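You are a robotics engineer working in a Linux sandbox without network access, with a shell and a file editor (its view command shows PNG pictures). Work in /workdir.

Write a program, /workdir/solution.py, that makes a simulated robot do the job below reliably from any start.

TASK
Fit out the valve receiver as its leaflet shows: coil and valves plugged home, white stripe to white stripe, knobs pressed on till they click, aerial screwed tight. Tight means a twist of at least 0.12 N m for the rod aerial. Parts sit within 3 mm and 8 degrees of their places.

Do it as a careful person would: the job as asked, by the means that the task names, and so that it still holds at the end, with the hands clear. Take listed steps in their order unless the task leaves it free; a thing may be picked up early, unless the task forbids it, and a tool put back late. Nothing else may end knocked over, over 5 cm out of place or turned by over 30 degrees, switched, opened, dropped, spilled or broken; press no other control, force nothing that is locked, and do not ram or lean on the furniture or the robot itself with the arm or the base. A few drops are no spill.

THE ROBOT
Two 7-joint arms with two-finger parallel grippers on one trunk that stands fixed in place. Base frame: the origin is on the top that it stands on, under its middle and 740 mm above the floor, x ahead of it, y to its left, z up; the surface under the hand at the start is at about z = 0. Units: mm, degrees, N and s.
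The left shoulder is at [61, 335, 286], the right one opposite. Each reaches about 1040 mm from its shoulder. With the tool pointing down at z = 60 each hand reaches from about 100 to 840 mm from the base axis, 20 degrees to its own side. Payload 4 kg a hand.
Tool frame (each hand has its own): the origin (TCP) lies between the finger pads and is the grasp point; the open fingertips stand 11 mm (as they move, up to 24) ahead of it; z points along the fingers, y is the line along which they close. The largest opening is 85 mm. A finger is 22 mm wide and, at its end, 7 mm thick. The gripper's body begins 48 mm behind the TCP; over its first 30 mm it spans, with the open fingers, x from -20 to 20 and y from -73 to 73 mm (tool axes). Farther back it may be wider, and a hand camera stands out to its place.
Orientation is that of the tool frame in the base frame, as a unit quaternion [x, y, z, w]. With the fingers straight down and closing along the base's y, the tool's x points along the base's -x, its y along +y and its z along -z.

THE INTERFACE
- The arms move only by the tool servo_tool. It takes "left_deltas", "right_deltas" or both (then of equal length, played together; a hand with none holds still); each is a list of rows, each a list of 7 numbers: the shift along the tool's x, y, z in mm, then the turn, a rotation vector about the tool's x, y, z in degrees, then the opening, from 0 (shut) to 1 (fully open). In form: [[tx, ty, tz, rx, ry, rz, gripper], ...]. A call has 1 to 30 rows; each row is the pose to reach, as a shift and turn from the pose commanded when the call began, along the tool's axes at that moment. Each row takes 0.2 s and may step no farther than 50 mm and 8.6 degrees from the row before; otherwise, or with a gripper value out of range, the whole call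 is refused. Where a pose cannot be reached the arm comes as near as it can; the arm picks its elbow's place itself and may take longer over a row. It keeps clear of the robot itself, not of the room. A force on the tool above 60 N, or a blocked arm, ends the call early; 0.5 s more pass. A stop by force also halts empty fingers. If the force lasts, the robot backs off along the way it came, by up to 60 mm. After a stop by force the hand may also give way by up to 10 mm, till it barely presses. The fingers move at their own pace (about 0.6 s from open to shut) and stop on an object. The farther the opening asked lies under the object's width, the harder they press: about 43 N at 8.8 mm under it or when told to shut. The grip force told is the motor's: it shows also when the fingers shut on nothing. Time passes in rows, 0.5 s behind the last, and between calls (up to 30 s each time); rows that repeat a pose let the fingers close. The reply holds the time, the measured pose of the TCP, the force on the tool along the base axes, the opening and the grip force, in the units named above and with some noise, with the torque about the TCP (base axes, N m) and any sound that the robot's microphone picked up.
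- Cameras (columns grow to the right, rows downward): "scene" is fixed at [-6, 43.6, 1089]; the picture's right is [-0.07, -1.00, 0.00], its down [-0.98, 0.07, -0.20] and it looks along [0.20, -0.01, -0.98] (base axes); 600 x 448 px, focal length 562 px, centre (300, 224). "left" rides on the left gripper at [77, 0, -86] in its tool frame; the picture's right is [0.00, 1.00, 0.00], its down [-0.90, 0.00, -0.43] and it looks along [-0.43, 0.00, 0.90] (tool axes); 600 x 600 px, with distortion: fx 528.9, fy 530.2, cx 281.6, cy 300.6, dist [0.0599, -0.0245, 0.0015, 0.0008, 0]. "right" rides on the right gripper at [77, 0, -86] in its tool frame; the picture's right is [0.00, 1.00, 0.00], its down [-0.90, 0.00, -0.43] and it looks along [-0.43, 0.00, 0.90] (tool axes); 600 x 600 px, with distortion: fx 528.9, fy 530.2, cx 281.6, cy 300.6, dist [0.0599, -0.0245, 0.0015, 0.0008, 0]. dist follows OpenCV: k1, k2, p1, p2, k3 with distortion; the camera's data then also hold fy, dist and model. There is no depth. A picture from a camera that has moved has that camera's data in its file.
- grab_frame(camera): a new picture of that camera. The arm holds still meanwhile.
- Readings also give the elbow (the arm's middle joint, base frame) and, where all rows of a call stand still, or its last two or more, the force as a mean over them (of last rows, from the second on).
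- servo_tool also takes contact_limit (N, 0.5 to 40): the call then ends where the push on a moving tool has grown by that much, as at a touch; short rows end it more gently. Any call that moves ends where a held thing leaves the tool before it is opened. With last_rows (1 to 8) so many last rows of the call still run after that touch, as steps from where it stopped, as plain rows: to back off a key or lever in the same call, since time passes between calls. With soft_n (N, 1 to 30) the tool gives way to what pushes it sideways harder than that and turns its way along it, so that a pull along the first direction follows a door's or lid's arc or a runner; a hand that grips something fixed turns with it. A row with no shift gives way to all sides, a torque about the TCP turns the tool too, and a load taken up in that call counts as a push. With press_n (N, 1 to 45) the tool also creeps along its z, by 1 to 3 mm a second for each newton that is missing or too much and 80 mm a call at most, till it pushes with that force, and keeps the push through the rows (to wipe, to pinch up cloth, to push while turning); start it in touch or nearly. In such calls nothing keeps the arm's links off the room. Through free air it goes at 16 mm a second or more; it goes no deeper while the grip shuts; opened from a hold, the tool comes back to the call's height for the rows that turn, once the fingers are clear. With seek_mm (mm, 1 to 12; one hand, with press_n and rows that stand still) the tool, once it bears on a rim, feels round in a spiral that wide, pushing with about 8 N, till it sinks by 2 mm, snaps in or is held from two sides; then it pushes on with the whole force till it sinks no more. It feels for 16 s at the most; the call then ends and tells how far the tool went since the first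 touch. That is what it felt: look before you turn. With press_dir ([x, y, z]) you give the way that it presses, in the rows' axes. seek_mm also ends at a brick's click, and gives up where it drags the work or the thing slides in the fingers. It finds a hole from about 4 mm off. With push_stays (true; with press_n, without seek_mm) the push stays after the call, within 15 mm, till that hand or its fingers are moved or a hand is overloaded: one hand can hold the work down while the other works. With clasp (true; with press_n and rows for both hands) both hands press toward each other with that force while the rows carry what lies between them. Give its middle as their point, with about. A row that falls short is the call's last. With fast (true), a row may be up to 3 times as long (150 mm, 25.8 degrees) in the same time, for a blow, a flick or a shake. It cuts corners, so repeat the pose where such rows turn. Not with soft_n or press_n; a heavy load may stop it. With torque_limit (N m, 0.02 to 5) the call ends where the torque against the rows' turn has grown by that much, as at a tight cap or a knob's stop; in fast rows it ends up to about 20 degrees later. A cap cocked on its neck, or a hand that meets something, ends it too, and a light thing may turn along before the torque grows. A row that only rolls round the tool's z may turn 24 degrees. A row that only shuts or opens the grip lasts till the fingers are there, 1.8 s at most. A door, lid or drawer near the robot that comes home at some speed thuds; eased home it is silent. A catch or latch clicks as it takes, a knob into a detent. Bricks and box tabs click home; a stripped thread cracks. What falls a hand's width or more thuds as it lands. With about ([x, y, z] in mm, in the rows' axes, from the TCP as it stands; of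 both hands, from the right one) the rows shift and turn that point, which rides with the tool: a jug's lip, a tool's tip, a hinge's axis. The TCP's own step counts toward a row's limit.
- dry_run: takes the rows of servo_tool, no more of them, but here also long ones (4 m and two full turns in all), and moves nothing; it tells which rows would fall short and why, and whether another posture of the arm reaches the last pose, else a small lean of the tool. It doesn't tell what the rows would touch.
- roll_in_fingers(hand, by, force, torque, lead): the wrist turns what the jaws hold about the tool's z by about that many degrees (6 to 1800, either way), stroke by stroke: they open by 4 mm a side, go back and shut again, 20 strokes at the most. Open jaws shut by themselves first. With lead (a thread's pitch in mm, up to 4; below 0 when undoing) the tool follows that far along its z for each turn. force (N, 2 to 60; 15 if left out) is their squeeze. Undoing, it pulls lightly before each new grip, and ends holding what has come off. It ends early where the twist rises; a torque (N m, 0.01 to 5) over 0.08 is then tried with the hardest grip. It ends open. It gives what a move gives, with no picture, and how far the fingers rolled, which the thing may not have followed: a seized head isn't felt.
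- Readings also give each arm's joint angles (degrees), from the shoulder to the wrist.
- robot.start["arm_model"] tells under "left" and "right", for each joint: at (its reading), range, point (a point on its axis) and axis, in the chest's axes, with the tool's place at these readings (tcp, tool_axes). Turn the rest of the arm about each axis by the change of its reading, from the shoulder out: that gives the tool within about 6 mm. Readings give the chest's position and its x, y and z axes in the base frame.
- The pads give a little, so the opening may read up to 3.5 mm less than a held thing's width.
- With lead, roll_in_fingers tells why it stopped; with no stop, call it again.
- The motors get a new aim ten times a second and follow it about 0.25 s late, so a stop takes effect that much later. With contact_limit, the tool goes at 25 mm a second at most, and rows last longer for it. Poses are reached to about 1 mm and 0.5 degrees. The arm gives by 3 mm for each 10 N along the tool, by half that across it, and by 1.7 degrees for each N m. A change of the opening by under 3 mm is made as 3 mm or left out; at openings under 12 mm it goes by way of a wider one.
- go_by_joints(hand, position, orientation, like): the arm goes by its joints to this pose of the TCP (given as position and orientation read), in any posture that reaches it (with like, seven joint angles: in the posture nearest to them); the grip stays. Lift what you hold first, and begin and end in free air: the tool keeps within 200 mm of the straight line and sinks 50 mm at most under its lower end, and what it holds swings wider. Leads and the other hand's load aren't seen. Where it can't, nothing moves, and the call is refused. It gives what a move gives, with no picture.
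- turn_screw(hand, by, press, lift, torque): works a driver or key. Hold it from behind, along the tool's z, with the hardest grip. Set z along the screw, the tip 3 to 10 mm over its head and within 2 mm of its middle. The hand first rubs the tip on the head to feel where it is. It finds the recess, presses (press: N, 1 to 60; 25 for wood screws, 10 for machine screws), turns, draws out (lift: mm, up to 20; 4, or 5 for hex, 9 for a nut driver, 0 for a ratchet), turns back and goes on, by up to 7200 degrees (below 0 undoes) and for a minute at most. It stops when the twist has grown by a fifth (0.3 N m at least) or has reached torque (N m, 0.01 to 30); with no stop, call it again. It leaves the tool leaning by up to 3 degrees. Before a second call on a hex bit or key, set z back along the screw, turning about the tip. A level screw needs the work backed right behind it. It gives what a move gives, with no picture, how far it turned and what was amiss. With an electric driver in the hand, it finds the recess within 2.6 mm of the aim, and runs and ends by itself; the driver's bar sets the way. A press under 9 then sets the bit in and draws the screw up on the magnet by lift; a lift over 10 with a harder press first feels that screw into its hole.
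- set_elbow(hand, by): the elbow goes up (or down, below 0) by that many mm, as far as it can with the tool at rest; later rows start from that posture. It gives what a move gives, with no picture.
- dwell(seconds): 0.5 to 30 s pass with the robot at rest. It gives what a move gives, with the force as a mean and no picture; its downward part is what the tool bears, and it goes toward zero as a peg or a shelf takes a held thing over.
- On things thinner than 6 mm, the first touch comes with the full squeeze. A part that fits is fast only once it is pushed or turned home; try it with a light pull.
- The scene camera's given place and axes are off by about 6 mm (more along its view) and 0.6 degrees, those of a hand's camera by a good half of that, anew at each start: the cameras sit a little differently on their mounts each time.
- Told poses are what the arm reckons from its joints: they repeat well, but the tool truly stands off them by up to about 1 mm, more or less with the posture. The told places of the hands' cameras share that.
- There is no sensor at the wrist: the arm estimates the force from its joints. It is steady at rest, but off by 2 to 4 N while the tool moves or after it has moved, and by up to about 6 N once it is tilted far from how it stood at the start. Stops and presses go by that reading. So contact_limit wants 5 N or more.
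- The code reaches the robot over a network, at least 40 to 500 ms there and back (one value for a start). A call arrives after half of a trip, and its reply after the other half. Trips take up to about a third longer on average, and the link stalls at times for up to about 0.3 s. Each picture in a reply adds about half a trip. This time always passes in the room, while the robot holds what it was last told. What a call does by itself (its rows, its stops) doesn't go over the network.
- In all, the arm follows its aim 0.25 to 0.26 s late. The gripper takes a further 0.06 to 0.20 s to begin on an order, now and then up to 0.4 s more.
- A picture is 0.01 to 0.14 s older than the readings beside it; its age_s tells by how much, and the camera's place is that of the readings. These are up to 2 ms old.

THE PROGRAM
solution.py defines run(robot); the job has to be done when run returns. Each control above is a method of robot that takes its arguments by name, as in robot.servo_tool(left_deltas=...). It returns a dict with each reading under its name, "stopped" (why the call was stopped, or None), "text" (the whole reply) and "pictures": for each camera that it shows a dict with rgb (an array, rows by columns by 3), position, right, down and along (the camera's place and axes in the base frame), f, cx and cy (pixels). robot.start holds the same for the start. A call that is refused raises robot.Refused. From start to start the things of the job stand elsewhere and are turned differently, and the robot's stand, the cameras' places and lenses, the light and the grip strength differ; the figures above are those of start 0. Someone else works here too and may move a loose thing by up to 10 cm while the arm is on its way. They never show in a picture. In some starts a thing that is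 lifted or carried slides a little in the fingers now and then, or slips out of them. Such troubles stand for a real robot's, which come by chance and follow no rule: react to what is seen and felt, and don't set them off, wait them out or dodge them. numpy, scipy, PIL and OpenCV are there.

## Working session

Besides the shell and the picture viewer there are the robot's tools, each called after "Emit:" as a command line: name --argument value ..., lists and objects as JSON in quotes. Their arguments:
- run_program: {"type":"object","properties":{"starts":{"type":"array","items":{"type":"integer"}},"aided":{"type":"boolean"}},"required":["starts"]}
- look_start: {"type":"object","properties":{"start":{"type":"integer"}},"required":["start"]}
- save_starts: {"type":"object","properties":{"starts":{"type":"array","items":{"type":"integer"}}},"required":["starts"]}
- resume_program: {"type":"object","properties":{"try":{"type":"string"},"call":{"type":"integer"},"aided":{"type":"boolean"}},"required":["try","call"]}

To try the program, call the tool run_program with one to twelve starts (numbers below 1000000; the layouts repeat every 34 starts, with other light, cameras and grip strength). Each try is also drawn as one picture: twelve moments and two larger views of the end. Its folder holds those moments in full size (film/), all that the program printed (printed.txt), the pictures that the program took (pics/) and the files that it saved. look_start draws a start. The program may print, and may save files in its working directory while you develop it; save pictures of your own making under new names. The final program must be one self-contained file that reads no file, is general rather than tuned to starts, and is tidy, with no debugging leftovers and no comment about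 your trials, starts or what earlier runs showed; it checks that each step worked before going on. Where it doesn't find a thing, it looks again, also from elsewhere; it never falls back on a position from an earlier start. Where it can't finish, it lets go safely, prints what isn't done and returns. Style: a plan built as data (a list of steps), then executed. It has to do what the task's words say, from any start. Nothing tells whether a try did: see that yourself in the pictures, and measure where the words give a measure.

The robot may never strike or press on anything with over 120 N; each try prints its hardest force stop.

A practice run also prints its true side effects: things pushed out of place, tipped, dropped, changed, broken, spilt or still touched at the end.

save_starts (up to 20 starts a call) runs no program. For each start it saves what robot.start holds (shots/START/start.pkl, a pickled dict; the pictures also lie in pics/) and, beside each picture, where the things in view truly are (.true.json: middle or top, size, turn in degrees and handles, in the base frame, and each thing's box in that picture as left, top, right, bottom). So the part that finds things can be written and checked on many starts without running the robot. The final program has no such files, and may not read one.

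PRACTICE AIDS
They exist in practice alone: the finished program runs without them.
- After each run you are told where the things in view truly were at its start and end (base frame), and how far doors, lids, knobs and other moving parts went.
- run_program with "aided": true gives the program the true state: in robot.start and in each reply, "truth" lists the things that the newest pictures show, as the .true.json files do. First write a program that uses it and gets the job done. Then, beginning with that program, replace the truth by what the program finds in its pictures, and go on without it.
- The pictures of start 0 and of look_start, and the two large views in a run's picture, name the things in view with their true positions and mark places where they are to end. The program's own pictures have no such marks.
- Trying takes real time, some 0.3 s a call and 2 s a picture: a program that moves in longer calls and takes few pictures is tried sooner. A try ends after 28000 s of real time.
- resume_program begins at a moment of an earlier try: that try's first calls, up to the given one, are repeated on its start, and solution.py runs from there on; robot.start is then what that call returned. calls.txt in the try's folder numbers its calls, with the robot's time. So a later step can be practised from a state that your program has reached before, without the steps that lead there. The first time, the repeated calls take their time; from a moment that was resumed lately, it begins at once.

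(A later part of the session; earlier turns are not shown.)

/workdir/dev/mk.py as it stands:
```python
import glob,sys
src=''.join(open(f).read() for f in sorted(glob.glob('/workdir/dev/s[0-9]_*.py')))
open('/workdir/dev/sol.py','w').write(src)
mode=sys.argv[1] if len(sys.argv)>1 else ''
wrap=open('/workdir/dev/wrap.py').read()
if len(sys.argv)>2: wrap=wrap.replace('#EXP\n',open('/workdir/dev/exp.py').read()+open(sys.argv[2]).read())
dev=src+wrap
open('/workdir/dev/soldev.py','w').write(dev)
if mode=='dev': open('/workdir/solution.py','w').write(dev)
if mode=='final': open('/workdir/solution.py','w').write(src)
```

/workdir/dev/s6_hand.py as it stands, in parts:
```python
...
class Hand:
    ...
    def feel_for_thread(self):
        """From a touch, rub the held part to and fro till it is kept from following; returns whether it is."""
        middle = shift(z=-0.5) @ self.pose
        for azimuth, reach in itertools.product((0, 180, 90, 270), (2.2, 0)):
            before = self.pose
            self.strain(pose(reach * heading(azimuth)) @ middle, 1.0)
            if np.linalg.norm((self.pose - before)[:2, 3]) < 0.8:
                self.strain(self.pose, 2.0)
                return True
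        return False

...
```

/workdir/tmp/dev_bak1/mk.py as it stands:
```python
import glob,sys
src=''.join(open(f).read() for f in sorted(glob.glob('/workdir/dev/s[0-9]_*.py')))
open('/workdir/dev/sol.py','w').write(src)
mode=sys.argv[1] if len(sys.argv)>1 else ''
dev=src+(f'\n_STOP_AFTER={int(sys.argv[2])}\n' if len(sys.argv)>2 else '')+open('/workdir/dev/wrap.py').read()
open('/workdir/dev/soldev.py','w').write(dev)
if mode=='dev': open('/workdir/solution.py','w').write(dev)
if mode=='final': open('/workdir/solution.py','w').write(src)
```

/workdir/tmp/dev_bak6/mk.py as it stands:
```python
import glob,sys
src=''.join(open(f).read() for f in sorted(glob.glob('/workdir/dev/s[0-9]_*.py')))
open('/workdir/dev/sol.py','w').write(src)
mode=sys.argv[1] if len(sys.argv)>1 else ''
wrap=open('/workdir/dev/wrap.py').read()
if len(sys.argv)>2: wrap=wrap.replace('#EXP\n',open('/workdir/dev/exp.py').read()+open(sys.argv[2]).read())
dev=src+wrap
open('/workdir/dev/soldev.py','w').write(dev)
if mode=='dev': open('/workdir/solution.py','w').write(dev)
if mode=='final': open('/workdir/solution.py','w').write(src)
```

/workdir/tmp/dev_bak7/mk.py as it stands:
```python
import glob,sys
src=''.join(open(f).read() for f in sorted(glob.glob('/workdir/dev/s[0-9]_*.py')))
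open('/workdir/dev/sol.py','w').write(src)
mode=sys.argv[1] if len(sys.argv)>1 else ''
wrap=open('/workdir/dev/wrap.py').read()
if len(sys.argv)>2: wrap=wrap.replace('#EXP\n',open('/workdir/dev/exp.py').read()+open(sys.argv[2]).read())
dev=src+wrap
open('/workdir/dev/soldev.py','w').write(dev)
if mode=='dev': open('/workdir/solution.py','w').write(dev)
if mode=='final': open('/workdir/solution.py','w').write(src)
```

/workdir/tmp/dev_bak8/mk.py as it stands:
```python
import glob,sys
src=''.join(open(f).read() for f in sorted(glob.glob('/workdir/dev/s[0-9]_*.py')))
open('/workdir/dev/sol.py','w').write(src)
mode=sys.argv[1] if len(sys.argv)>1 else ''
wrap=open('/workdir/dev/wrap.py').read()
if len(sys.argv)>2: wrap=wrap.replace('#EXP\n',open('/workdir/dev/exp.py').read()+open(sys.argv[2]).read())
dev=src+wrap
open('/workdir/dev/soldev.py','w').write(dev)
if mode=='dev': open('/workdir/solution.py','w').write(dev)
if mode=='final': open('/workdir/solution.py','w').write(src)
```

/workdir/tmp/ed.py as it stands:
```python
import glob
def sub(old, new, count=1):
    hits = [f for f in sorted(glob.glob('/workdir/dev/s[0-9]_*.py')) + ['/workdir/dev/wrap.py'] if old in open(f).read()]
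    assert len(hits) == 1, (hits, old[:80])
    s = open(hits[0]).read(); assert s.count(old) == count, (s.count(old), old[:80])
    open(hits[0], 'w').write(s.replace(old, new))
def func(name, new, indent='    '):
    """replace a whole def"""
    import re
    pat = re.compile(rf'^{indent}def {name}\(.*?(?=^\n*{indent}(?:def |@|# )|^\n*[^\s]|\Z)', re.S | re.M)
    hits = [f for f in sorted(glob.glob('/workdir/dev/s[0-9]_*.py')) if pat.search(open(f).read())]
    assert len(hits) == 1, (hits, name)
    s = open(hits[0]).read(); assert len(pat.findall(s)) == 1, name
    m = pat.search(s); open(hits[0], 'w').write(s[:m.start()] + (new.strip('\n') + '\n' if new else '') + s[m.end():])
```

```bash
cd /workdir && for s in 72 73 77 80 83 84; do echo "== $s"; awk '/standing_proud/{f=1} /> run_down|> recover/{f=0} f{print}' runs/037_start$s/log.txt | sed 's/J \[[^]]*\]//' | cut -c1-120 | head -24; done
```

```text
== 72
 281.3     standing_proud left [ -0.5   3.3   8.3   0.2  -0.1 119.9]
 282.6     #105 servo l [ 286.  -191.7  185.8]  F [0.1 1.3 0.7] w 7.6 46.7 tz 0.19 
 284.0     #106 servo l [ 283.8 -191.8  185.9]  F [1.3 1.4 0.1] w 7.6 46.3 tz 0.17 
 285.4     #107 servo l [ 282.2 -192.4  185.5]  F [ 2.3 -2.5 -0.3] w 7.6 45.7 tz 0.16 
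 286.9     #108 servo l [ 282.3 -192.4  185.5]  F [ 0.7 -2.  -0.1] w 7.6 46.3 tz 0.16 
 287.9     #109 servo l [ 282.3 -192.5  185.5]  F [1.  0.3 0.3] w 7.6 45.5 tz 0.15 
 289.1     #110 servo l [ 282.3 -192.4  185.5]  F [0.8 1.2 0.3] w 26.0 0.0 tz 0.16 
 290.4   #111 servo l [ 282.1 -192.6  244.4]  F [ 1.1  0.  -0.4] w 26.0 0.0 tz 0.1 
 291.2   #112 servo l [ 282.2 -192.6  243.9]  F [ 1.2  0.1 -0.5] w 26.0 0.0 tz 0.11 
 292.4   #113 go_by l [ 279.8 -189.2  240.8]  F [ 2.9 -1.3  0.5] w 26.0 0.1 tz 0.14 
== 73
 193.4     standing_proud right [ -1.9  -1.9   6.4  -0.2  -0.4 160. ]
 195.1     #61 servo r [ 181.6 -181.3  184.2]  F [-2.6 -8.2  5.3] w 7.6 40.8 tz 0.02 
 196.7     #62 servo r [ 181.5 -181.4  184.2]  F [ 2.6 -2.5  1.1] w 7.6 41.1 tz -0.04 
 198.1     #63 servo r [ 181.5 -181.5  184.2]  F [ 0.1  1.8 -0.2] w 7.6 40.3 tz -0.04 
 199.5     #64 servo r [ 181.5 -181.5  184.2]  F [ 0.1  2.3 -0.1] w 26.0 0.1 tz -0.05 
 201.0   #65 servo r [ 181.2 -181.7  244.8]  F [-0.2  0.1 -1.3] w 26.0 0.0 tz 0.0 
 202.0   #66 servo r [ 181.2 -181.7  244.8]  F [-0.4  0.2 -1.3] w 26.0 0.0 tz 0.01 
 203.4   #67 go_by r [ 182.1 -182.9  240.3]  F [-0.2  0.9  1.1] w 26.0 0.1 tz -0.13 
== 77
 185.9     standing_proud left [ -6.2  -0.1   8.7  -0.1  -0.2 -59.7]
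 187.4     #62 servo l [394.9  33.4 186.3]  F [-0.5  0.7  0.3] w 7.6 49.3 tz -0.25 
 188.8     #63 servo l [393.7  33.4 186.2]  F [ 0.5 -0.3 -0.1] w 7.6 50.3 tz -0.19 
 190.2     #64 servo l [390.4  33.3 186.3]  F [ 2.1 -0.5 -0.1] w 7.6 50.1 tz -0.1 
 191.6     #65 servo l [393.2  33.4 186.2]  F [ 2.  -0.1 -0.4] w 7.6 50.0 tz -0.1 
 193.0     #66 servo l [393.   36.  186.4]  F [ 0.5 -1.7 -1.6] w 7.6 50.4 tz -0.06 
 194.5     #67 servo l [393.1  33.6 186.2]  F [ 1.2  0.1 -1.4] w 7.6 50.1 tz -0.28 
 195.9     #68 servo l [393.2  30.7 186.3]  F [ 0.6  0.2 -2.1] w 7.6 50.4 tz -0.1 
 197.3     #69 servo l [393.2  33.8 186.2]  F [ 2.6 -1.8 -1.6] w 7.6 50.6 tz -0.09 
 198.9     #70 servo l [393.2  34.  215.9]  F [ 1.5 -0.8 -2.6] w 7.6 50.0 tz -0.26 
 198.9     TROUBLE the rod aerial does not sit on its stud
 198.9 PRINT Trouble: the rod aerial does not sit on its stud.
 250.8     standing_proud left [  0.5  -0.1   8.4  -0.    0.1 -60. ]
 252.3     #91 servo l [393.4  40.6 185.8]  F [-5.  -0.2  0.9] w 7.6 50.5 tz -0.09 
 253.5     #92 servo l [393.3  40.6 185.8]  F [ 0.  -0.8 -0.3] w 7.6 49.9 tz -0.11 
 254.5     #93 servo l [393.3  40.6 185.9]  F [ 0.5 -1.1 -0.5] w 26.0 0.1 tz -0.07 
 255.8   #94 servo l [393.2  40.8 244.9]  F [ 1.   0.  -0.8] w 26.0 0.0 tz -0.2 
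 256.6   #95 servo l [393.2  40.8 244.6]  F [ 1.   0.  -0.8] w 26.0 0.1 tz -0.19 
 257.9   #96 go_by l [394.6  39.1 238.8]  F [ 0.6  0.8 -0.6] w 26.0 0.1 tz -0.2 
== 80
 183.6     standing_proud right [-3.4 -2.2  4.8 -0.1  0.3 19.9]
 185.2     #60 servo r [ 134.5 -163.4  183.7]  F [-0.6  0.9  4.4] w 7.3 40.2 tz 0.05 
 186.8     #61 servo r [ 133.5 -163.3  183.7]  F [1.2 0.2 3.1] w 7.3 39.9 tz 0.06 
 188.5     #62 servo r [ 131.3 -163.5  183. ]  F [ 1.4 -0.9  4.4] w 7.3 39.9 tz -0.04 
 190.1     #63 servo r [ 132.5 -163.6  183.3]  F [-1.1 -0.9  5.8] w 7.3 40.1 tz 0.01 
 191.7     #64 servo r [ 133.  -161.6  183. ]  F [-0.1 -1.6  4.4] w 7.3 40.5 tz 0.05 
 193.4     #65 servo r [ 133.5 -162.5  183.9]  F [0.6 0.4 3.1] w 7.3 40.2 tz -0.03 
 195.0     #66 servo r [ 132.9 -165.7  183.7]  F [ 0.  -1.1  4.6] w 7.3 40.2 tz -0.07 
 196.6     #67 servo r [ 133.2 -163.6  183.4]  F [ 0.3 -2.8  2.3] w 7.3 39.7 tz -0.09 
 198.4     #68 servo r [ 132.9 -163.   212.4]  F [ 0.1 -1.6 -1.6] w 7.3 39.6 tz -0.02 
 198.4     TROUBLE the rod aerial does not sit on its stud
 198.4 PRINT Trouble: the rod aerial does not sit on its stud.
 254.9     standing_proud right [ 0.5 -0.1  7.5 -0.   0.  20. ]
 256.6     #89 servo r [ 133.5 -166.9  186.1]  F [-3.8  0.8  1.2] w 7.3 40.1 tz 0.02 
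 258.0     #90 servo r [ 133.4 -167.   186.1]  F [0.1 0.8 1.3] w 7.3 40.2 tz 0.0 
 259.4     #91 servo r [ 133.4 -167.   186. ]  F [0.3 1.  0.9] w 25.9 0.0 tz 0.0 
 260.9   #92 servo r [ 132.9 -166.9  245. ]  F [ 1.3 -2.2 -0.6] w 25.9 0.0 tz 0.04 
 261.9   #93 servo r [ 132.9 -167.   245. ]  F [ 1.1 -2.2 -0.7] w 25.9 0.1 tz 0.02 
 268.1   #94 go_by r [ 132.6 -165.4  239.4]  F [-0.6 -1.1  1.3] w 25.9 0.1 tz 0.13 
== 83
 194.8     standing_proud right [  -0.6   -0.2    6.2   -0.2   -0.  -159.8]
 196.0     #61 servo r [ 392.9 -152.5  183.8]  F [-2.3 -0.5  0.2] w 7.1 41.7 tz 0.08 
 197.0     #62 servo r [ 392.7 -152.6  183.8]  F [-0.8 -0.4 -0.1] w 7.1 42.0 tz 0.11 
 198.0     #63 servo r [ 392.7 -152.7  183.8]  F [ 0.  -0.4 -0.4] w 24.8 0.1 tz 0.11 
 199.2   #64 servo r [ 393.  -152.5  244.4]  F [ 1.2 -0.7 -0.6] w 24.8 0.1 tz 0.03 
 199.9   #65 servo r [ 392.9 -152.5  244. ]  F [ 1.1 -0.6 -0.6] w 24.8 0.1 tz 0.03 
 201.2   #66 go_by r [ 394.5 -151.9  239. ]  F [-0.2 -0.7 -0.7] w 24.8 0.1 tz -0.01 
== 84
 186.4     standing_proud left [  0.2  -0.2   7.6  -0.1  -0.1 -40.1]
 187.9     #61 servo l [399.2  61.5 186. ]  F [-4.7 -0.5  2.4] w 7.2 39.1 tz 0.08 
 189.2     #62 servo l [399.1  61.5 186. ]  F [-0.7 -0.2  1.7] w 7.2 38.8 tz 0.06 
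 190.4     #63 servo l [399.1  61.5 185.9]  F [-0.1 -0.2  1.6] w 24.8 0.1 tz 0.08 
 191.7   #64 servo l [398.9  61.5 245.5]  F [0.2 0.6 0.7] w 24.8 0.0 tz -0.04 
 192.6   #65 servo l [399.   61.4 245.2]  F [0.1 0.5 0.7] w 24.8 0.1 tz -0.04 
 194.0   #66 go_by l [400.8  60.5 240. ]  F [0.6 0.  0.4] w 24.8 0.1 tz 0.22 
```

```bash
cd /workdir/tmp && python - <<'EOF'
from ed import *
sub('(self.pose - before)[:2, 3]) < 0.8', '(self.pose - before)[:2, 3]) < 0.5')
EOF
cd .. && python dev/mk.py dev && python -c "import solution" && rm -rf tmp/dev_bak9 && cp -r dev tmp/dev_bak9; df -h /workdir | tail -1; cat tmp/S
```

```text
/dev/vda        252G  7.0G   75G   9% /
#!/bin/bash
for d in /workdir/runs/$1_*; do f=$d/log.txt; echo "$(basename $d) leant $(grep -c leant $f) snaps $(grep -c 'heard:.*\(snap\|click\)' $f) thud $(grep -c 'heard:.*thud' $f) crack $(grep -c 'crack' $f) press_down $(grep -c '> press_down' $f) put_down $(grep -c '> put_down' $f) seek $(grep -c seek_mm $f) refused $(grep -c REFUSED $f) rolls $(grep -c 'roll_' $f) tq $(grep -c 'torque_limit' $f) other: $(grep -o 'stopped.*' $f | grep -v 'asked\|it sank\|held thing left' | cut -c1-70 | sort | uniq -c | tr '\n' ';')"; done
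```

Emit:
run_program --starts '[102,103,104,105,106,107,108,109,110,111,112,113]'

```text
start 102: the program ran to its end; ended at 1329 s after 648 calls; force stops 0; side effects: none; picture: runs/038_start102/film.png
truly, at the start (base frame, mm): receiver cabinet middle [239.0, -116.0, 46.0], turned 170.0 degrees; green coil middle [420.0, -230.0, 25.0], turned 116.0 degrees; red valve middle [202.0, 335.0, 24.0], turned -22.0 degrees; gold valve middle [321.0, -365.0, 24.0], turned -178.0 degrees; silver valve middle [374.0, 271.0, 26.0], turned -101.0 degrees; clear valve middle [295.0, 285.0, 28.0], turned 54.0 degrees; small cream knob middle [454.0, 221.0, 19.0], turned 24.0 degrees; large orange knob middle [413.0, -357.0, 19.0], turned 14.0 degrees; rod aerial middle [231.0, -281.0, 88.0], turned 90.0 degrees; valve receiver leaflet middle [591.0, -51.0, 133.0], turned -89.0 degrees; beige work board middle [311.0, -36.0, 17.0], turned -90.0 degrees
truly, at the end (base frame, mm): receiver cabinet middle [240.0, -116.0, 46.0], turned 170.0 degrees; green coil middle [354.0, -172.0, 119.0], turned 170.0 degrees; red valve middle [293.0, -161.0, 123.0], turned 170.0 degrees; gold valve middle [232.0, -149.0, 122.0], turned 170.0 degrees; silver valve middle [171.0, -138.0, 126.0], turned 170.0 degrees; clear valve middle [110.0, -127.0, 128.0], turned 170.0 degrees; small cream knob middle [344.0, -99.0, 86.0], turned -66.0 degrees; large orange knob middle [216.0, -75.0, 83.0], turned -136.0 degrees; rod aerial middle [123.0, -54.0, 137.0], turned -162.0 degrees; folded yellow t-shirt middle [67.0, -655.0, 31.0], turned -89.0 degrees; folded yellow t-shirt middle [70.0, -651.0, 10.0], turned -91.0 degrees
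[396] Trouble: something is in the way of the fingers at the gold valve.
[527] Trouble: the gold valve keeps turning up elsewhere.
[1329] The receiver is fitted out.
cpu 143 t 1329

start 103: the program ran to its end; ended at 1815 s after 782 calls; force stops 0; side effects: none; picture: runs/038_start103/film.png
truly, at the start (base frame, mm): receiver cabinet middle [294.0, 42.0, 49.0], turned 88.0 degrees; green coil middle [378.0, -382.0, 22.0], turned -165.0 degrees; red valve middle [153.0, -45.0, 24.0], turned 12.0 degrees; gold valve middle [323.0, -307.0, 24.0], turned 32.0 degrees; silver valve middle [275.0, 366.0, 26.0], turned -157.0 degrees; clear valve middle [378.0, 309.0, 28.0], turned -73.0 degrees; small cream knob middle [433.0, 201.0, 19.0], turned 28.0 degrees; large orange knob middle [425.0, -280.0, 19.0], turned -3.0 degrees; rod aerial middle [231.0, -231.0, 88.0], turned 90.0 degrees; valve receiver leaflet middle [588.0, -35.0, 133.0], turned -90.0 degrees; beige work board middle [311.0, 14.0, 17.0], turned -90.0 degrees
truly, at the end (base frame, mm): receiver cabinet middle [295.0, 42.0, 49.0], turned 88.0 degrees; green coil middle [256.0, -81.0, 119.0], turned 88.0 degrees; red valve middle [259.0, -19.0, 124.0], turned 88.0 degrees; gold valve middle [261.0, 43.0, 124.0], turned 88.0 degrees; silver valve middle [263.0, 105.0, 129.0], turned 88.0 degrees; clear valve middle [265.0, 167.0, 133.0], turned 88.0 degrees; small cream knob middle [327.0, -59.0, 86.0], turned 126.0 degrees; large orange knob middle [332.0, 71.0, 86.0], turned 49.0 degrees; rod aerial middle [339.0, 165.0, 142.0], turned -131.0 degrees; folded yellow t-shirt middle [67.0, -605.0, 31.0], turned -89.0 degrees; folded yellow t-shirt middle [70.0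, -601.0, 10.0], turned -91.0 degrees
[446] Trouble: the gold valve has shifted in the left hand.
[491] Trouble: the gold valve has shifted in the left hand.
[536] Trouble: the gold valve has shifted in the left hand.
[623] Trouble: there is no room to take hold of the silver valve.
[650] Trouble: there is no room to take hold of the silver valve.
[677] Trouble: there is no room to take hold of the silver valve.
[726] Trouble: the silver valve is not where it was.
[842] Trouble: the silver valve is not where it was.
[1071] Trouble: the silver valve has shifted in the right hand.
[1224] Trouble: the clear valve has shifted in the right hand.
[1270] Trouble: the clear valve has shifted in the right hand.
[1316] Trouble: the clear valve has shifted in the right hand.
[1815] The receiver is fitted out.
cpu 170 t 1815

start 104: the program ran to its end; ended at 1645 s after 679 calls; force stops 0; side effects: none; picture: runs/038_start104/film.png
truly, at the start (base frame, mm): receiver cabinet middle [273.0, -54.0, 46.0], turned 3.0 degrees; green coil middle [315.0, -384.0, 25.0], turned -85.0 degrees; red valve middle [230.0, 121.0, 24.0], turned 60.0 degrees; gold valve middle [386.0, -424.0, 24.0], turned -170.0 degrees; silver valve middle [397.0, 268.0, 26.0], turned 112.0 degrees; clear valve middle [500.0, 91.0, 27.0], turned -61.0 degrees; small cream knob middle [295.0, 232.0, 19.0], turned -56.0 degrees; large orange knob middle [506.0, -361.0, 19.0], turned -128.0 degrees; rod aerial middle [281.0, -331.0, 88.0], turned 90.0 degrees; valve receiver leaflet middle [637.0, -100.0, 133.0], turned -90.0 degrees; beige work board middle [361.0, -86.0, 17.0], turned -90.0 degrees
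truly, at the end (base frame, mm): receiver cabinet middle [274.0, -55.0, 46.0], turned 2.0 degrees; green coil middle [147.0, -26.0, 114.0], turned 2.0 degrees; red valve middle [209.0, -24.0, 120.0], turned 2.0 degrees; gold valve middle [271.0, -21.0, 122.0], turned 2.0 degrees; silver valve middle [333.0, -19.0, 128.0], turned 2.0 degrees; clear valve middle [395.0, -16.0, 133.0], turned 2.0 degrees; small cream knob middle [175.0, -95.0, 82.0], turned 46.0 degrees; large orange knob middle [305.0, -90.0, 84.0], turned -175.0 degrees; rod aerial middle [398.0, -90.0, 141.0], turned -64.0 degrees; folded yellow t-shirt middle [117.0, -705.0, 31.0], turned -89.0 degrees; folded yellow t-shirt middle [120.0, -701.0, 10.0], turned -91.0 degrees
[443] Trouble: the gold valve has shifted in the left hand.
[637] Trouble: the silver valve has shifted in the right hand.
[686] Trouble: the silver valve has shifted in the right hand.
[735] Trouble: the silver valve has shifted in the right hand.
[763] Trouble: the stripe of the silver valve does not show.
[992] Trouble: the clear valve has shifted in the right hand.
[1039] Trouble: the clear valve has shifted in the right hand.
[1086] Trouble: the clear valve has shifted in the right hand.
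[1644] The receiver is fitted out.
cpu 77 t 1644

start 105: the program ran to its end; ended at 1856 s after 781 calls; force stops 0; side effects: none; picture: runs/038_start105/film.png
truly, at the start (base frame, mm): receiver cabinet middle [266.0, 64.0, 46.0], turned 13.0 degrees; green coil middle [507.0, -241.0, 25.0], turned -22.0 degrees; red valve middle [193.0, 272.0, 24.0], turned -23.0 degrees; gold valve middle [445.0, -314.0, 24.0], turned -114.0 degrees; silver valve middle [484.0, 95.0, 26.0], turned 109.0 degrees; clear valve middle [447.0, 356.0, 28.0], turned 70.0 degrees; small cream knob middle [371.0, 315.0, 19.0], turned -166.0 degrees; large orange knob middle [474.0, -94.0, 19.0], turned -168.0 degrees; rod aerial middle [281.0, -231.0, 88.0], turned 90.0 degrees; beige work board middle [361.0, 14.0, 17.0], turned -90.0 degrees; valve receiver leaflet middle [647.0, 27.0, 133.0], turned -90.0 degrees
truly, at the end (base frame, mm): receiver cabinet middle [266.0, 64.0, 46.0], turned 14.0 degrees; green coil middle [137.0, 68.0, 114.0], turned 14.0 degrees; red valve middle [197.0, 83.0, 120.0], turned 14.0 degrees; gold valve middle [257.0, 97.0, 122.0], turned 14.0 degrees; silver valve middle [317.0, 111.0, 129.0], turned 14.0 degrees; clear valve middle [377.0, 126.0, 133.0], turned 14.0 degrees; small cream knob middle [177.0, 6.0, 82.0], turned -123.0 degrees; large orange knob middle [303.0, 36.0, 84.0], turned 124.0 degrees; rod aerial middle [394.0, 54.0, 142.0], turned -40.0 degrees; folded yellow t-shirt middle [117.0, -605.0, 31.0], turned -89.0 degrees; folded yellow t-shirt middle [120.0, -601.0, 10.0], turned -91.0 degrees
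[334] Trouble: the red valve has shifted in the right hand.
[500] Trouble: the gold valve has shifted in the left hand.
[552] Trouble: the gold valve has shifted in the left hand.
[625] Trouble: the gold valve does not go into its place.
[676] Trouble: the gold valve has shifted in the left hand.
[845] Trouble: the gold valve does not go into its place.
[1127] Trouble: the clear valve has shifted in the right hand.
[1176] Trouble: the clear valve has shifted in the right hand.
[1224] Trouble: the clear valve has shifted in the right hand.
[1338] Trouble: the cream knob slipped out of the left hand.
[1856] The receiver is fitted out.
cpu 86 t 1856

start 106: the program ran to its end; ended at 1826 s after 722 calls; force stops 0; side effects: none; picture: runs/038_start106/film.png
truly, at the start (base frame, mm): receiver cabinet middle [328.0, -68.0, 49.0], turned -93.0 degrees; green coil middle [442.0, -110.0, 25.0], turned 3.0 degrees; red valve middle [206.0, 26.0, 24.0], turned -160.0 degrees; gold valve middle [230.0, -374.0, 24.0], turned 89.0 degrees; silver valve middle [455.0, 211.0, 26.0], turned 45.0 degrees; clear valve middle [331.0, 300.0, 26.0], turned 28.0 degrees; small cream knob middle [416.0, 265.0, 19.0], turned -67.0 degrees; large orange knob middle [393.0, -395.0, 19.0], turned 22.0 degrees; rod aerial middle [224.0, -308.0, 88.0], turned 87.0 degrees; valve receiver leaflet middle [639.0, -85.0, 133.0], turned -87.0 degrees; beige work board middle [318.0, -68.0, 17.0], turned -93.0 degrees
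truly, at the end (base frame, mm): receiver cabinet middle [329.0, -68.0, 49.0], turned -93.0 degrees; green coil middle [370.0, 53.0, 119.0], turned -93.0 degrees; red valve middle [366.0, -9.0, 124.0], turned -93.0 degrees; gold valve middle [362.0, -70.0, 125.0], turned -93.0 degrees; silver valve middle [359.0, -132.0, 129.0], turned -93.0 degrees; clear valve middle [355.0, -194.0, 133.0], turned -93.0 degrees; small cream knob middle [299.0, 34.0, 86.0], turned 27.0 degrees; large orange knob middle [291.0, -96.0, 86.0], turned 81.0 degrees; rod aerial middle [281.0, -190.0, 142.0], turned 98.0 degrees; folded yellow t-shirt middle [117.0, -705.0, 31.0], turned -89.0 degrees; folded yellow t-shirt middle [120.0, -701.0, 10.0], turned -91.0 degrees
[209] Trouble: the green coil has shifted in the left hand.
[332] Trouble: the red valve slipped out of the left hand.
[398] Trouble: the red valve slipped out of the left hand.
[466] Trouble: the red valve slipped out of the left hand.
[621] Trouble: the red valve does not go into its place.
[986] Trouble: the silver valve has shifted in the right hand.
[1037] Trouble: the silver valve has shifted in the right hand.
[1368] Trouble: the orange knob slipped out of the right hand.
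[1825] The receiver is fitted out.
cpu 126 t 1825

start 107: the program ran to its end; ended at 1147 s after 482 calls; force stops 0; side effects: none; picture: runs/038_start107/film.png
truly, at the start (base frame, mm): receiver cabinet middle [234.0, -64.0, 49.0], turned -95.0 degrees; green coil middle [250.0, -343.0, 25.0], turned -103.0 degrees; red valve middle [193.0, 283.0, 24.0], turned 126.0 degrees; gold valve middle [434.0, -314.0, 24.0], turned 129.0 degrees; silver valve middle [435.0, 20.0, 26.0], turned -97.0 degrees; clear valve middle [376.0, 286.0, 28.0], turned 73.0 degrees; small cream knob middle [277.0, 281.0, 19.0], turned 132.0 degrees; large orange knob middle [341.0, -349.0, 19.0], turned 49.0 degrees; rod aerial middle [231.0, -281.0, 88.0], turned 90.0 degrees; valve receiver leaflet middle [599.0, -44.0, 133.0], turned -90.0 degrees; beige work board middle [311.0, -36.0, 17.0], turned -90.0 degrees
truly, at the end (base frame, mm): receiver cabinet middle [233.0, -64.0, 49.0], turned -96.0 degrees; green coil middle [279.0, 56.0, 119.0], turned -96.0 degrees; red valve middle [273.0, -5.0, 124.0], turned -96.0 degrees; gold valve middle [267.0, -67.0, 125.0], turned -96.0 degrees; silver valve middle [261.0, -129.0, 129.0], turned -96.0 degrees; clear valve middle [255.0, -191.0, 133.0], turned -96.0 degrees; small cream knob middle [207.0, 39.0, 86.0], turned -113.0 degrees; large orange knob middle [195.0, -90.0, 86.0], turned -47.0 degrees; rod aerial middle [181.0, -183.0, 142.0], turned 173.0 degrees; folded yellow t-shirt middle [67.0, -655.0, 31.0], turned -89.0 degrees; folded yellow t-shirt middle [70.0, -651.0, 10.0], turned -91.0 degrees
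[1147] The receiver is fitted out.
cpu 64 t 1147

start 108: the program ran to its end; ended at 1569 s after 689 calls; force stops 0; side effects: none; picture: runs/038_start108/film.png
truly, at the start (base frame, mm): receiver cabinet middle [283.0, -45.0, 49.0], turned -87.0 degrees; green coil middle [495.0, -163.0, 25.0], turned -62.0 degrees; red valve middle [197.0, 156.0, 24.0], turned -115.0 degrees; gold valve middle [500.0, -347.0, 24.0], turned -37.0 degrees; silver valve middle [395.0, 64.0, 26.0], turned 21.0 degrees; clear valve middle [519.0, 187.0, 28.0], turned 18.0 degrees; small cream knob middle [482.0, 237.0, 19.0], turned 2.0 degrees; large orange knob middle [298.0, -443.0, 19.0], turned -98.0 degrees; rod aerial middle [281.0, -331.0, 88.0], turned 90.0 degrees; beige work board middle [361.0, -86.0, 17.0], turned -90.0 degrees; valve receiver leaflet middle [644.0, -105.0, 133.0], turned -91.0 degrees
truly, at the end (base frame, mm): receiver cabinet middle [283.0, -45.0, 49.0], turned -87.0 degrees; green coil middle [310.0, 81.0, 119.0], turned -87.0 degrees; red valve middle [313.0, 19.0, 124.0], turned -87.0 degrees; gold valve middle [317.0, -43.0, 124.0], turned -87.0 degrees; silver valve middle [320.0, -105.0, 129.0], turned -87.0 degrees; clear valve middle [324.0, -167.0, 133.0], turned -87.0 degrees; small cream knob middle [241.0, 53.0, 86.0], turned -174.0 degrees; large orange knob middle [249.0, -77.0, 86.0], turned -118.0 degrees; rod aerial middle [250.0, -171.0, 142.0], turned -67.0 degrees; folded yellow t-shirt middle [117.0, -705.0, 31.0], turned -89.0 degrees; folded yellow t-shirt middle [120.0, -701.0, 10.0], turned -91.0 degrees
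[186] Trouble: the green coil has shifted in the left hand.
[232] Trouble: the green coil has shifted in the left hand.
[642] Trouble: the gold valve does not go home.
[711] Trouble: the gold valve has shifted in the right hand.
[874] Trouble: the silver valve has shifted in the right hand.
[1569] The receiver is fitted out.
cpu 93 t 1569

start 109: the program ran to its end; ended at 1977 s after 756 calls; force stops 0; side effects: none; picture: runs/038_start109/film.png
truly, at the start (base frame, mm): receiver cabinet middle [285.0, 49.0, 49.0], turned 97.0 degrees; green coil middle [451.0, -275.0, 25.0], turned 129.0 degrees; red valve middle [198.0, 329.0, 24.0], turned 10.0 degrees; gold valve middle [479.0, -106.0, 24.0], turned 55.0 degrees; silver valve middle [468.0, 303.0, 26.0], turned -55.0 degrees; clear valve middle [398.0, 208.0, 28.0], turned -110.0 degrees; small cream knob middle [491.0, 212.0, 19.0], turned -36.0 degrees; large orange knob middle [395.0, -333.0, 19.0], turned 6.0 degrees; rod aerial middle [281.0, -231.0, 88.0], turned 90.0 degrees; beige work board middle [361.0, 14.0, 17.0], turned -90.0 degrees; valve receiver leaflet middle [643.0, 105.0, 133.0], turned -89.0 degrees
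truly, at the end (base frame, mm): receiver cabinet middle [285.0, 49.0, 49.0], turned 97.0 degrees; red valve middle [259.0, -17.0, 124.0], turned 97.0 degrees; gold valve middle [251.0, 43.0, 124.0], turned 97.0 degrees; silver valve middle [243.0, 106.0, 129.0], turned 97.0 degrees; clear valve middle [372.0, 172.0, 57.0], turned -146.0 degrees; small cream knob middle [491.0, 212.0, 19.0], turned -36.0 degrees; large orange knob middle [395.0, -333.0, 19.0], turned 6.0 degrees; rod aerial middle [281.0, -231.0, 88.0], turned 90.0 degrees; folded yellow t-shirt middle [117.0, -605.0, 31.0], turned -89.0 degrees; folded yellow t-shirt middle [120.0, -601.0, 10.0], turned -91.0 degrees
[428] Trouble: the gold valve has shifted in the left hand.
[472] Trouble: the gold valve has shifted in the left hand.
[517] Trouble: the gold valve has shifted in the left hand.
[719] Trouble: the clear valve slipped out of the left hand.
[835] Trouble: the clear valve is not where it was.
[949] Trouble: the clear valve is not where it was.
[1074] Trouble: the clear valve is not where it was.
[1187] Trouble: the clear valve is not where it was.
[1300] Trouble: the clear valve is not where it was.
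[1415] Trouble: the clear valve is not where it was.
[1528] Trouble: the clear valve is not where it was.
[1639] Trouble: the clear valve is not where it was.
[1746] Trouble: the clear valve is not where it was.
[1857] Trouble: the clear valve is not where it was.
[1967] Trouble: the clear valve is not where it was.
[1977] Not done: plug in the clear valve; press on the cream knob; press on the orange knob; screw on the aerial; take the hands clear.
cpu 520 t 1977

start 110: the program ran to its end; ended at 1370 s after 565 calls; force stops 0; side effects: none; picture: runs/038_start110/film.png
truly, at the start (base frame, mm): receiver cabinet middle [306.0, 18.0, 46.0], turned -168.0 degrees; green coil middle [555.0, -350.0, 22.0], turned -96.0 degrees; red valve middle [243.0, 238.0, 24.0], turned -126.0 degrees; gold valve middle [486.0, -277.0, 24.0], turned 25.0 degrees; silver valve middle [482.0, -146.0, 26.0], turned -63.0 degrees; clear valve middle [495.0, 156.0, 28.0], turned 20.0 degrees; small cream knob middle [318.0, 292.0, 19.0], turned -36.0 degrees; large orange knob middle [324.0, -439.0, 19.0], turned -96.0 degrees; rod aerial middle [281.0, -331.0, 88.0], turned 90.0 degrees; valve receiver leaflet middle [643.0, -86.0, 133.0], turned -91.0 degrees; beige work board middle [361.0, -86.0, 17.0], turned -90.0 degrees
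truly, at the end (base frame, mm): receiver cabinet middle [307.0, 18.0, 46.0], turned -168.0 degrees; green coil middle [434.0, 11.0, 119.0], turned -168.0 degrees; red valve middle [373.0, -2.0, 123.0], turned -168.0 degrees; gold valve middle [313.0, -15.0, 123.0], turned -168.0 degrees; silver valve middle [252.0, -28.0, 127.0], turned -168.0 degrees; clear valve middle [191.0, -41.0, 129.0], turned -168.0 degrees; small cream knob middle [396.0, 74.0, 86.0], turned -122.0 degrees; large orange knob middle [269.0, 47.0, 83.0], turned -4.0 degrees; rod aerial middle [176.0, 31.0, 137.0], turned -27.0 degrees; folded yellow t-shirt middle [117.0, -705.0, 31.0], turned -89.0 degrees; folded yellow t-shirt middle [120.0, -701.0, 10.0], turned -91.0 degrees
[604] Trouble: the silver valve has shifted in the left hand.
[769] Trouble: the clear valve has shifted in the right hand.
[817] Trouble: the clear valve has shifted in the right hand.
[1370] The receiver is fitted out.
cpu 64 t 1370

start 111: the program ran to its end; ended at 1209 s after 525 calls; force stops 0; side effects: none; picture: runs/038_start111/film.png
truly, at the start (base frame, mm): receiver cabinet middle [360.0, -87.0, 49.0], turned 93.0 degrees; green coil middle [303.0, -443.0, 25.0], turned -176.0 degrees; red valve middle [208.0, 5.0, 24.0], turned 145.0 degrees; gold valve middle [356.0, -331.0, 61.0], turned -90.0 degrees; silver valve middle [491.0, 208.0, 26.0], turned 15.0 degrees; clear valve middle [361.0, 159.0, 70.0], turned -90.0 degrees; small cream knob middle [390.0, 261.0, 19.0], turned -142.0 degrees; large orange knob middle [385.0, -380.0, 19.0], turned 73.0 degrees; rod aerial middle [281.0, -331.0, 88.0], turned 90.0 degrees; valve receiver leaflet middle [640.0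, -93.0, 133.0], turned -89.0 degrees; beige work board middle [361.0, -86.0, 17.0], turned -90.0 degrees
truly, at the end (base frame, mm): receiver cabinet middle [360.0, -87.0, 49.0], turned 93.0 degrees; green coil middle [332.0, -212.0, 119.0], turned 93.0 degrees; red valve middle [329.0, -150.0, 124.0], turned 93.0 degrees; gold valve middle [327.0, -89.0, 125.0], turned 93.0 degrees; silver valve middle [323.0, -27.0, 129.0], turned 93.0 degrees; clear valve middle [320.0, 35.0, 133.0], turned 93.0 degrees; small cream knob middle [401.0, -185.0, 86.0], turned 20.0 degrees; large orange knob middle [395.0, -55.0, 86.0], turned 6.0 degrees; rod aerial middle [394.0, 39.0, 142.0], turned -57.0 degrees; folded yellow t-shirt middle [117.0, -705.0, 31.0], turned -89.0 degrees; folded yellow t-shirt middle [120.0, -701.0, 10.0], turned -91.0 degrees
[430] Trouble: the gold valve has shifted in the right hand.
[524] Trouble: the silver valve slipped out of the left hand.
[1209] The receiver is fitted out.
cpu 75 t 1209

start 112: the program ran to its end; ended at 1210 s after 531 calls; force stops 0; side effects: none; picture: runs/038_start112/film.png
truly, at the start (base frame, mm): receiver cabinet middle [296.0, -108.0, 49.0], turned 134.0 degrees; green coil middle [407.0, -288.0, 25.0], turned -23.0 degrees; red valve middle [205.0, 168.0, 24.0], turned 21.0 degrees; gold valve middle [420.0, -472.0, 24.0], turned 25.0 degrees; silver valve middle [472.0, 166.0, 26.0], turned -127.0 degrees; clear valve middle [404.0, 192.0, 28.0], turned 143.0 degrees; small cream knob middle [339.0, 239.0, 19.0], turned 126.0 degrees; large orange knob middle [296.0, -507.0, 19.0], turned -98.0 degrees; rod aerial middle [281.0, -381.0, 88.0], turned 90.0 degrees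; valve receiver leaflet middle [639.0, -216.0, 133.0], turned -90.0 degrees; beige work board middle [361.0, -136.0, 17.0], turned -90.0 degrees
truly, at the end (base frame, mm): receiver cabinet middle [296.0, -108.0, 49.0], turned 134.0 degrees; green coil middle [357.0, -221.0, 119.0], turned 134.0 degrees; red valve middle [315.0, -176.0, 124.0], turned 134.0 degrees; gold valve middle [272.0, -132.0, 124.0], turned 134.0 degrees; silver valve middle [229.0, -87.0, 129.0], turned 134.0 degrees; clear valve middle [186.0, -42.0, 133.0], turned 134.0 degrees; small cream knob middle [391.0, -155.0, 86.0], turned -170.0 degrees; large orange knob middle [302.0, -61.0, 86.0], turned 115.0 degrees; rod aerial middle [239.0, 9.0, 142.0], turned -26.0 degrees; folded yellow t-shirt middle [117.0, -755.0, 31.0], turned -89.0 degrees; folded yellow t-shirt middle [120.0, -751.0, 10.0], turned -91.0 degrees
[675] Trouble: the clear valve has shifted in the right hand.
[1210] The receiver is fitted out.
cpu 66 t 1210

start 113: the program ran to its end; ended at 1308 s after 535 calls; force stops 0; side effects: none; picture: runs/038_start113/film.png
truly, at the start (base frame, mm): receiver cabinet middle [316.0, 29.0, 49.0], turned -69.0 degrees; green coil middle [470.0, -274.0, 25.0], turned 81.0 degrees; red valve middle [216.0, 305.0, 24.0], turned -151.0 degrees; gold valve middle [349.0, -396.0, 20.0], turned -127.0 degrees; silver valve middle [413.0, 327.0, 26.0], turned -115.0 degrees; clear valve middle [439.0, 375.0, 28.0], turned -83.0 degrees; small cream knob middle [511.0, 274.0, 19.0], turned -121.0 degrees; large orange knob middle [317.0, -294.0, 19.0], turned -153.0 degrees; rod aerial middle [281.0, -231.0, 88.0], turned 90.0 degrees; valve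 receiver leaflet middle [648.0, 13.0, 133.0], turned -90.0 degrees; beige work board middle [361.0, 14.0, 17.0], turned -90.0 degrees
truly, at the end (base frame, mm): receiver cabinet middle [316.0, 29.0, 49.0], turned -70.0 degrees; green coil middle [304.0, 157.0, 120.0], turned -70.0 degrees; red valve middle [326.0, 99.0, 124.0], turned -70.0 degrees; gold valve middle [347.0, 41.0, 124.0], turned -70.0 degrees; silver valve middle [369.0, -17.0, 129.0], turned -70.0 degrees; clear valve middle [391.0, -75.0, 133.0], turned -70.0 degrees; small cream knob middle [247.0, 110.0, 86.0], turned 50.0 degrees; large orange knob middle [292.0, -12.0, 86.0], turned 148.0 degrees; rod aerial middle [321.0, -101.0, 142.0], turned -51.0 degrees; folded yellow t-shirt middle [117.0, -605.0, 31.0], turned -89.0 degrees; folded yellow t-shirt middle [120.0, -601.0, 10.0], turned -91.0 degrees
[299] Trouble: the red valve has shifted in the right hand.
[450] Trouble: the gold valve has shifted in the left hand.
[612] Trouble: the silver valve has shifted in the right hand.
[870] Trouble: the cream knob is the wrong way up in the left hand.
[890] Trouble: the cream knob has shifted in the left hand.
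[1308] The receiver is fitted out.
cpu 69 t 1308
```

```bash
cd /workdir && tmp/S 038; for r in 033 034 038; do echo $r; cat runs/${r}_*/log.txt | grep -c "PRINT.*has shifted"; done; grep -n "check_slip\|TROUBLE\|inspect \|> hand_over\|> push_home" runs/038_start103/log.txt | cut -c1-140 | head -70
```

```text
038_start102 leant 0 snaps 7 thud 0 crack 0 press_down 0 put_down 2 seek 0 refused 7 rolls 6 tq 3 other: 
038_start103 leant 0 snaps 7 thud 0 crack 0 press_down 1 put_down 0 seek 1 refused 8 rolls 6 tq 3 other: 
038_start104 leant 0 snaps 7 thud 0 crack 0 press_down 1 put_down 1 seek 1 refused 0 rolls 6 tq 3 other: 
038_start105 leant 0 snaps 7 thud 0 crack 0 press_down 2 put_down 1 seek 3 refused 2 rolls 6 tq 3 other: 
038_start106 leant 0 snaps 7 thud 1 crack 0 press_down 1 put_down 1 seek 3 refused 0 rolls 6 tq 3 other: 
038_start107 leant 0 snaps 7 thud 0 crack 0 press_down 0 put_down 0 seek 0 refused 0 rolls 6 tq 3 other: 
038_start108 leant 0 snaps 7 thud 0 crack 0 press_down 2 put_down 1 seek 2 refused 0 rolls 6 tq 3 other: 
038_start109 leant 0 snaps 4 thud 0 crack 0 press_down 0 put_down 0 seek 0 refused 0 rolls 0 tq 0 other: 
038_start110 leant 0 snaps 7 thud 0 crack 0 press_down 1 put_down 0 seek 1 refused 0 rolls 6 tq 3 other: 
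038_start111 leant 0 snaps 7 thud 0 crack 0 press_down 0 put_down 0 seek 0 refused 0 rolls 6 tq 3 other: 
038_start112 leant 0 snaps 7 thud 0 crack 0 press_down 0 put_down 0 seek 0 refused 2 rolls 6 tq 3 other: 
038_start113 leant 0 snaps 7 thud 0 crack 0 press_down 0 put_down 0 seek 0 refused 0 rolls 6 tq 3 other: 
033
27
034
18
038
40
40:  81.0 > push_home green coil
72: 130.2   > hand_over right
87: 151.9     > inspect left
100: 179.4     inspect left [-0.1 -0.4 48.4] [   0.3    0.7 -100. ]
105: 198.6     check_slip left 0.7 0.48 0.47
109: 199.9     check_slip left 1.3 0.49 0.47
136: 222.1 > push_home red valve
169: 252.9   > hand_over right
184: 273.2     > inspect left
197: 300.6     inspect left [-0.2  0.1 60.5] [  -0.1   -0.3 -100. ]
202: 319.0     check_slip left 1.3 0.70 0.62
206: 320.4     check_slip left 1.2 0.67 0.62
233: 342.2 > push_home gold valve
264: 374.6   > hand_over right
280: 399.5     > inspect left
293: 426.8     inspect left [-0.1  0.  61.3] [   0.    -0.1 -100. ]
298: 445.6     TROUBLE the gold valve has shifted in the left hand
302: 446.9 > push_home gold valve
304: 446.9     > inspect left
317: 472.2     inspect left [ 0.1 -0.  63. ] [   0.2   -0.  -100. ]
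322: 491.0     TROUBLE the gold valve has shifted in the left hand
326: 492.4 > push_home gold valve
328: 492.4     > inspect left
341: 517.7     inspect left [ 0.4  0.  64.6] [  -0.2   -0.2 -100. ]
346: 536.4     TROUBLE the gold valve has shifted in the left hand
350: 537.7 > push_home gold valve
352: 537.7     > inspect left
365: 563.0     inspect left [ 0.9 -0.  69. ] [  -0.6   -0.  -100. ]
370: 581.8     check_slip left 5.4 0.69 0.62
374: 583.1     check_slip left 4.9 0.64 0.62
405: 623.1 > push_home silver valve
408: 623.1       TROUBLE there is no room to take hold of the silver valve
411: 623.1 > push_home silver valve
431: 649.6       TROUBLE there is no room to take hold of the silver valve
434: 649.6 > push_home silver valve
453: 677.3       TROUBLE there is no room to take hold of the silver valve
456: 677.3 > push_home silver valve
490: 726.1       TROUBLE the silver valve is not where it was
494: 735.8 > push_home silver valve
561: 841.8       TROUBLE the silver valve is not where it was
564: 841.8 > push_home silver valve
660: 989.7   > hand_over left
676:1013.1     > inspect right
710:1052.5     inspect right [ 0.8 -0.3 53.4] [   0.5    0.6 -100. ]
716:1071.3     TROUBLE the silver valve has shifted in the right hand
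720:1072.6 > push_home silver valve
722:1072.6     > inspect right
735:1098.9     inspect right [ 0.8 -4.5 51.9] [ -1.4   7.3 -99.7]
741:1118.0     check_slip right 0.5 0.61 0.61
745:1119.3     check_slip right 1.1 0.56 0.61
771:1140.8 > push_home clear valve
804:1166.2   > hand_over left
819:1185.5     > inspect right
832:1211.9     inspect right [ 0.5  1.3 79.1] [  -0.    -1.7 -100. ]
837:1224.3     TROUBLE the clear valve has shifted in the right hand
841:1225.7 > push_home clear valve
843:1225.7     > inspect right
856:1253.7     inspect right [ 0.4  5.7 78.1] [ -0.3  -8.  -99.7]
862:1270.3     TROUBLE the clear valve has shifted in the right hand
866:1271.7 > push_home clear valve
868:1271.7     > inspect right
881:1299.9     inspect right [-0.6  8.9 73.2] [ -2.2 -11.9 -99.3]
886:1315.5     TROUBLE the clear valve has shifted in the right hand
890:1316.8 > push_home clear valve
892:1316.8     > inspect right
905:1345.3     inspect right [-2.6  8.1 71.9] [ -0.2 -11.  -99.4]
911:1361.7     check_slip right 0.6 0.57 0.56
915:1363.1     check_slip right 1.2 0.57 0.56
941:1385.4 > push_home cream knob
1033:1467.9 > push_home orange knob
```

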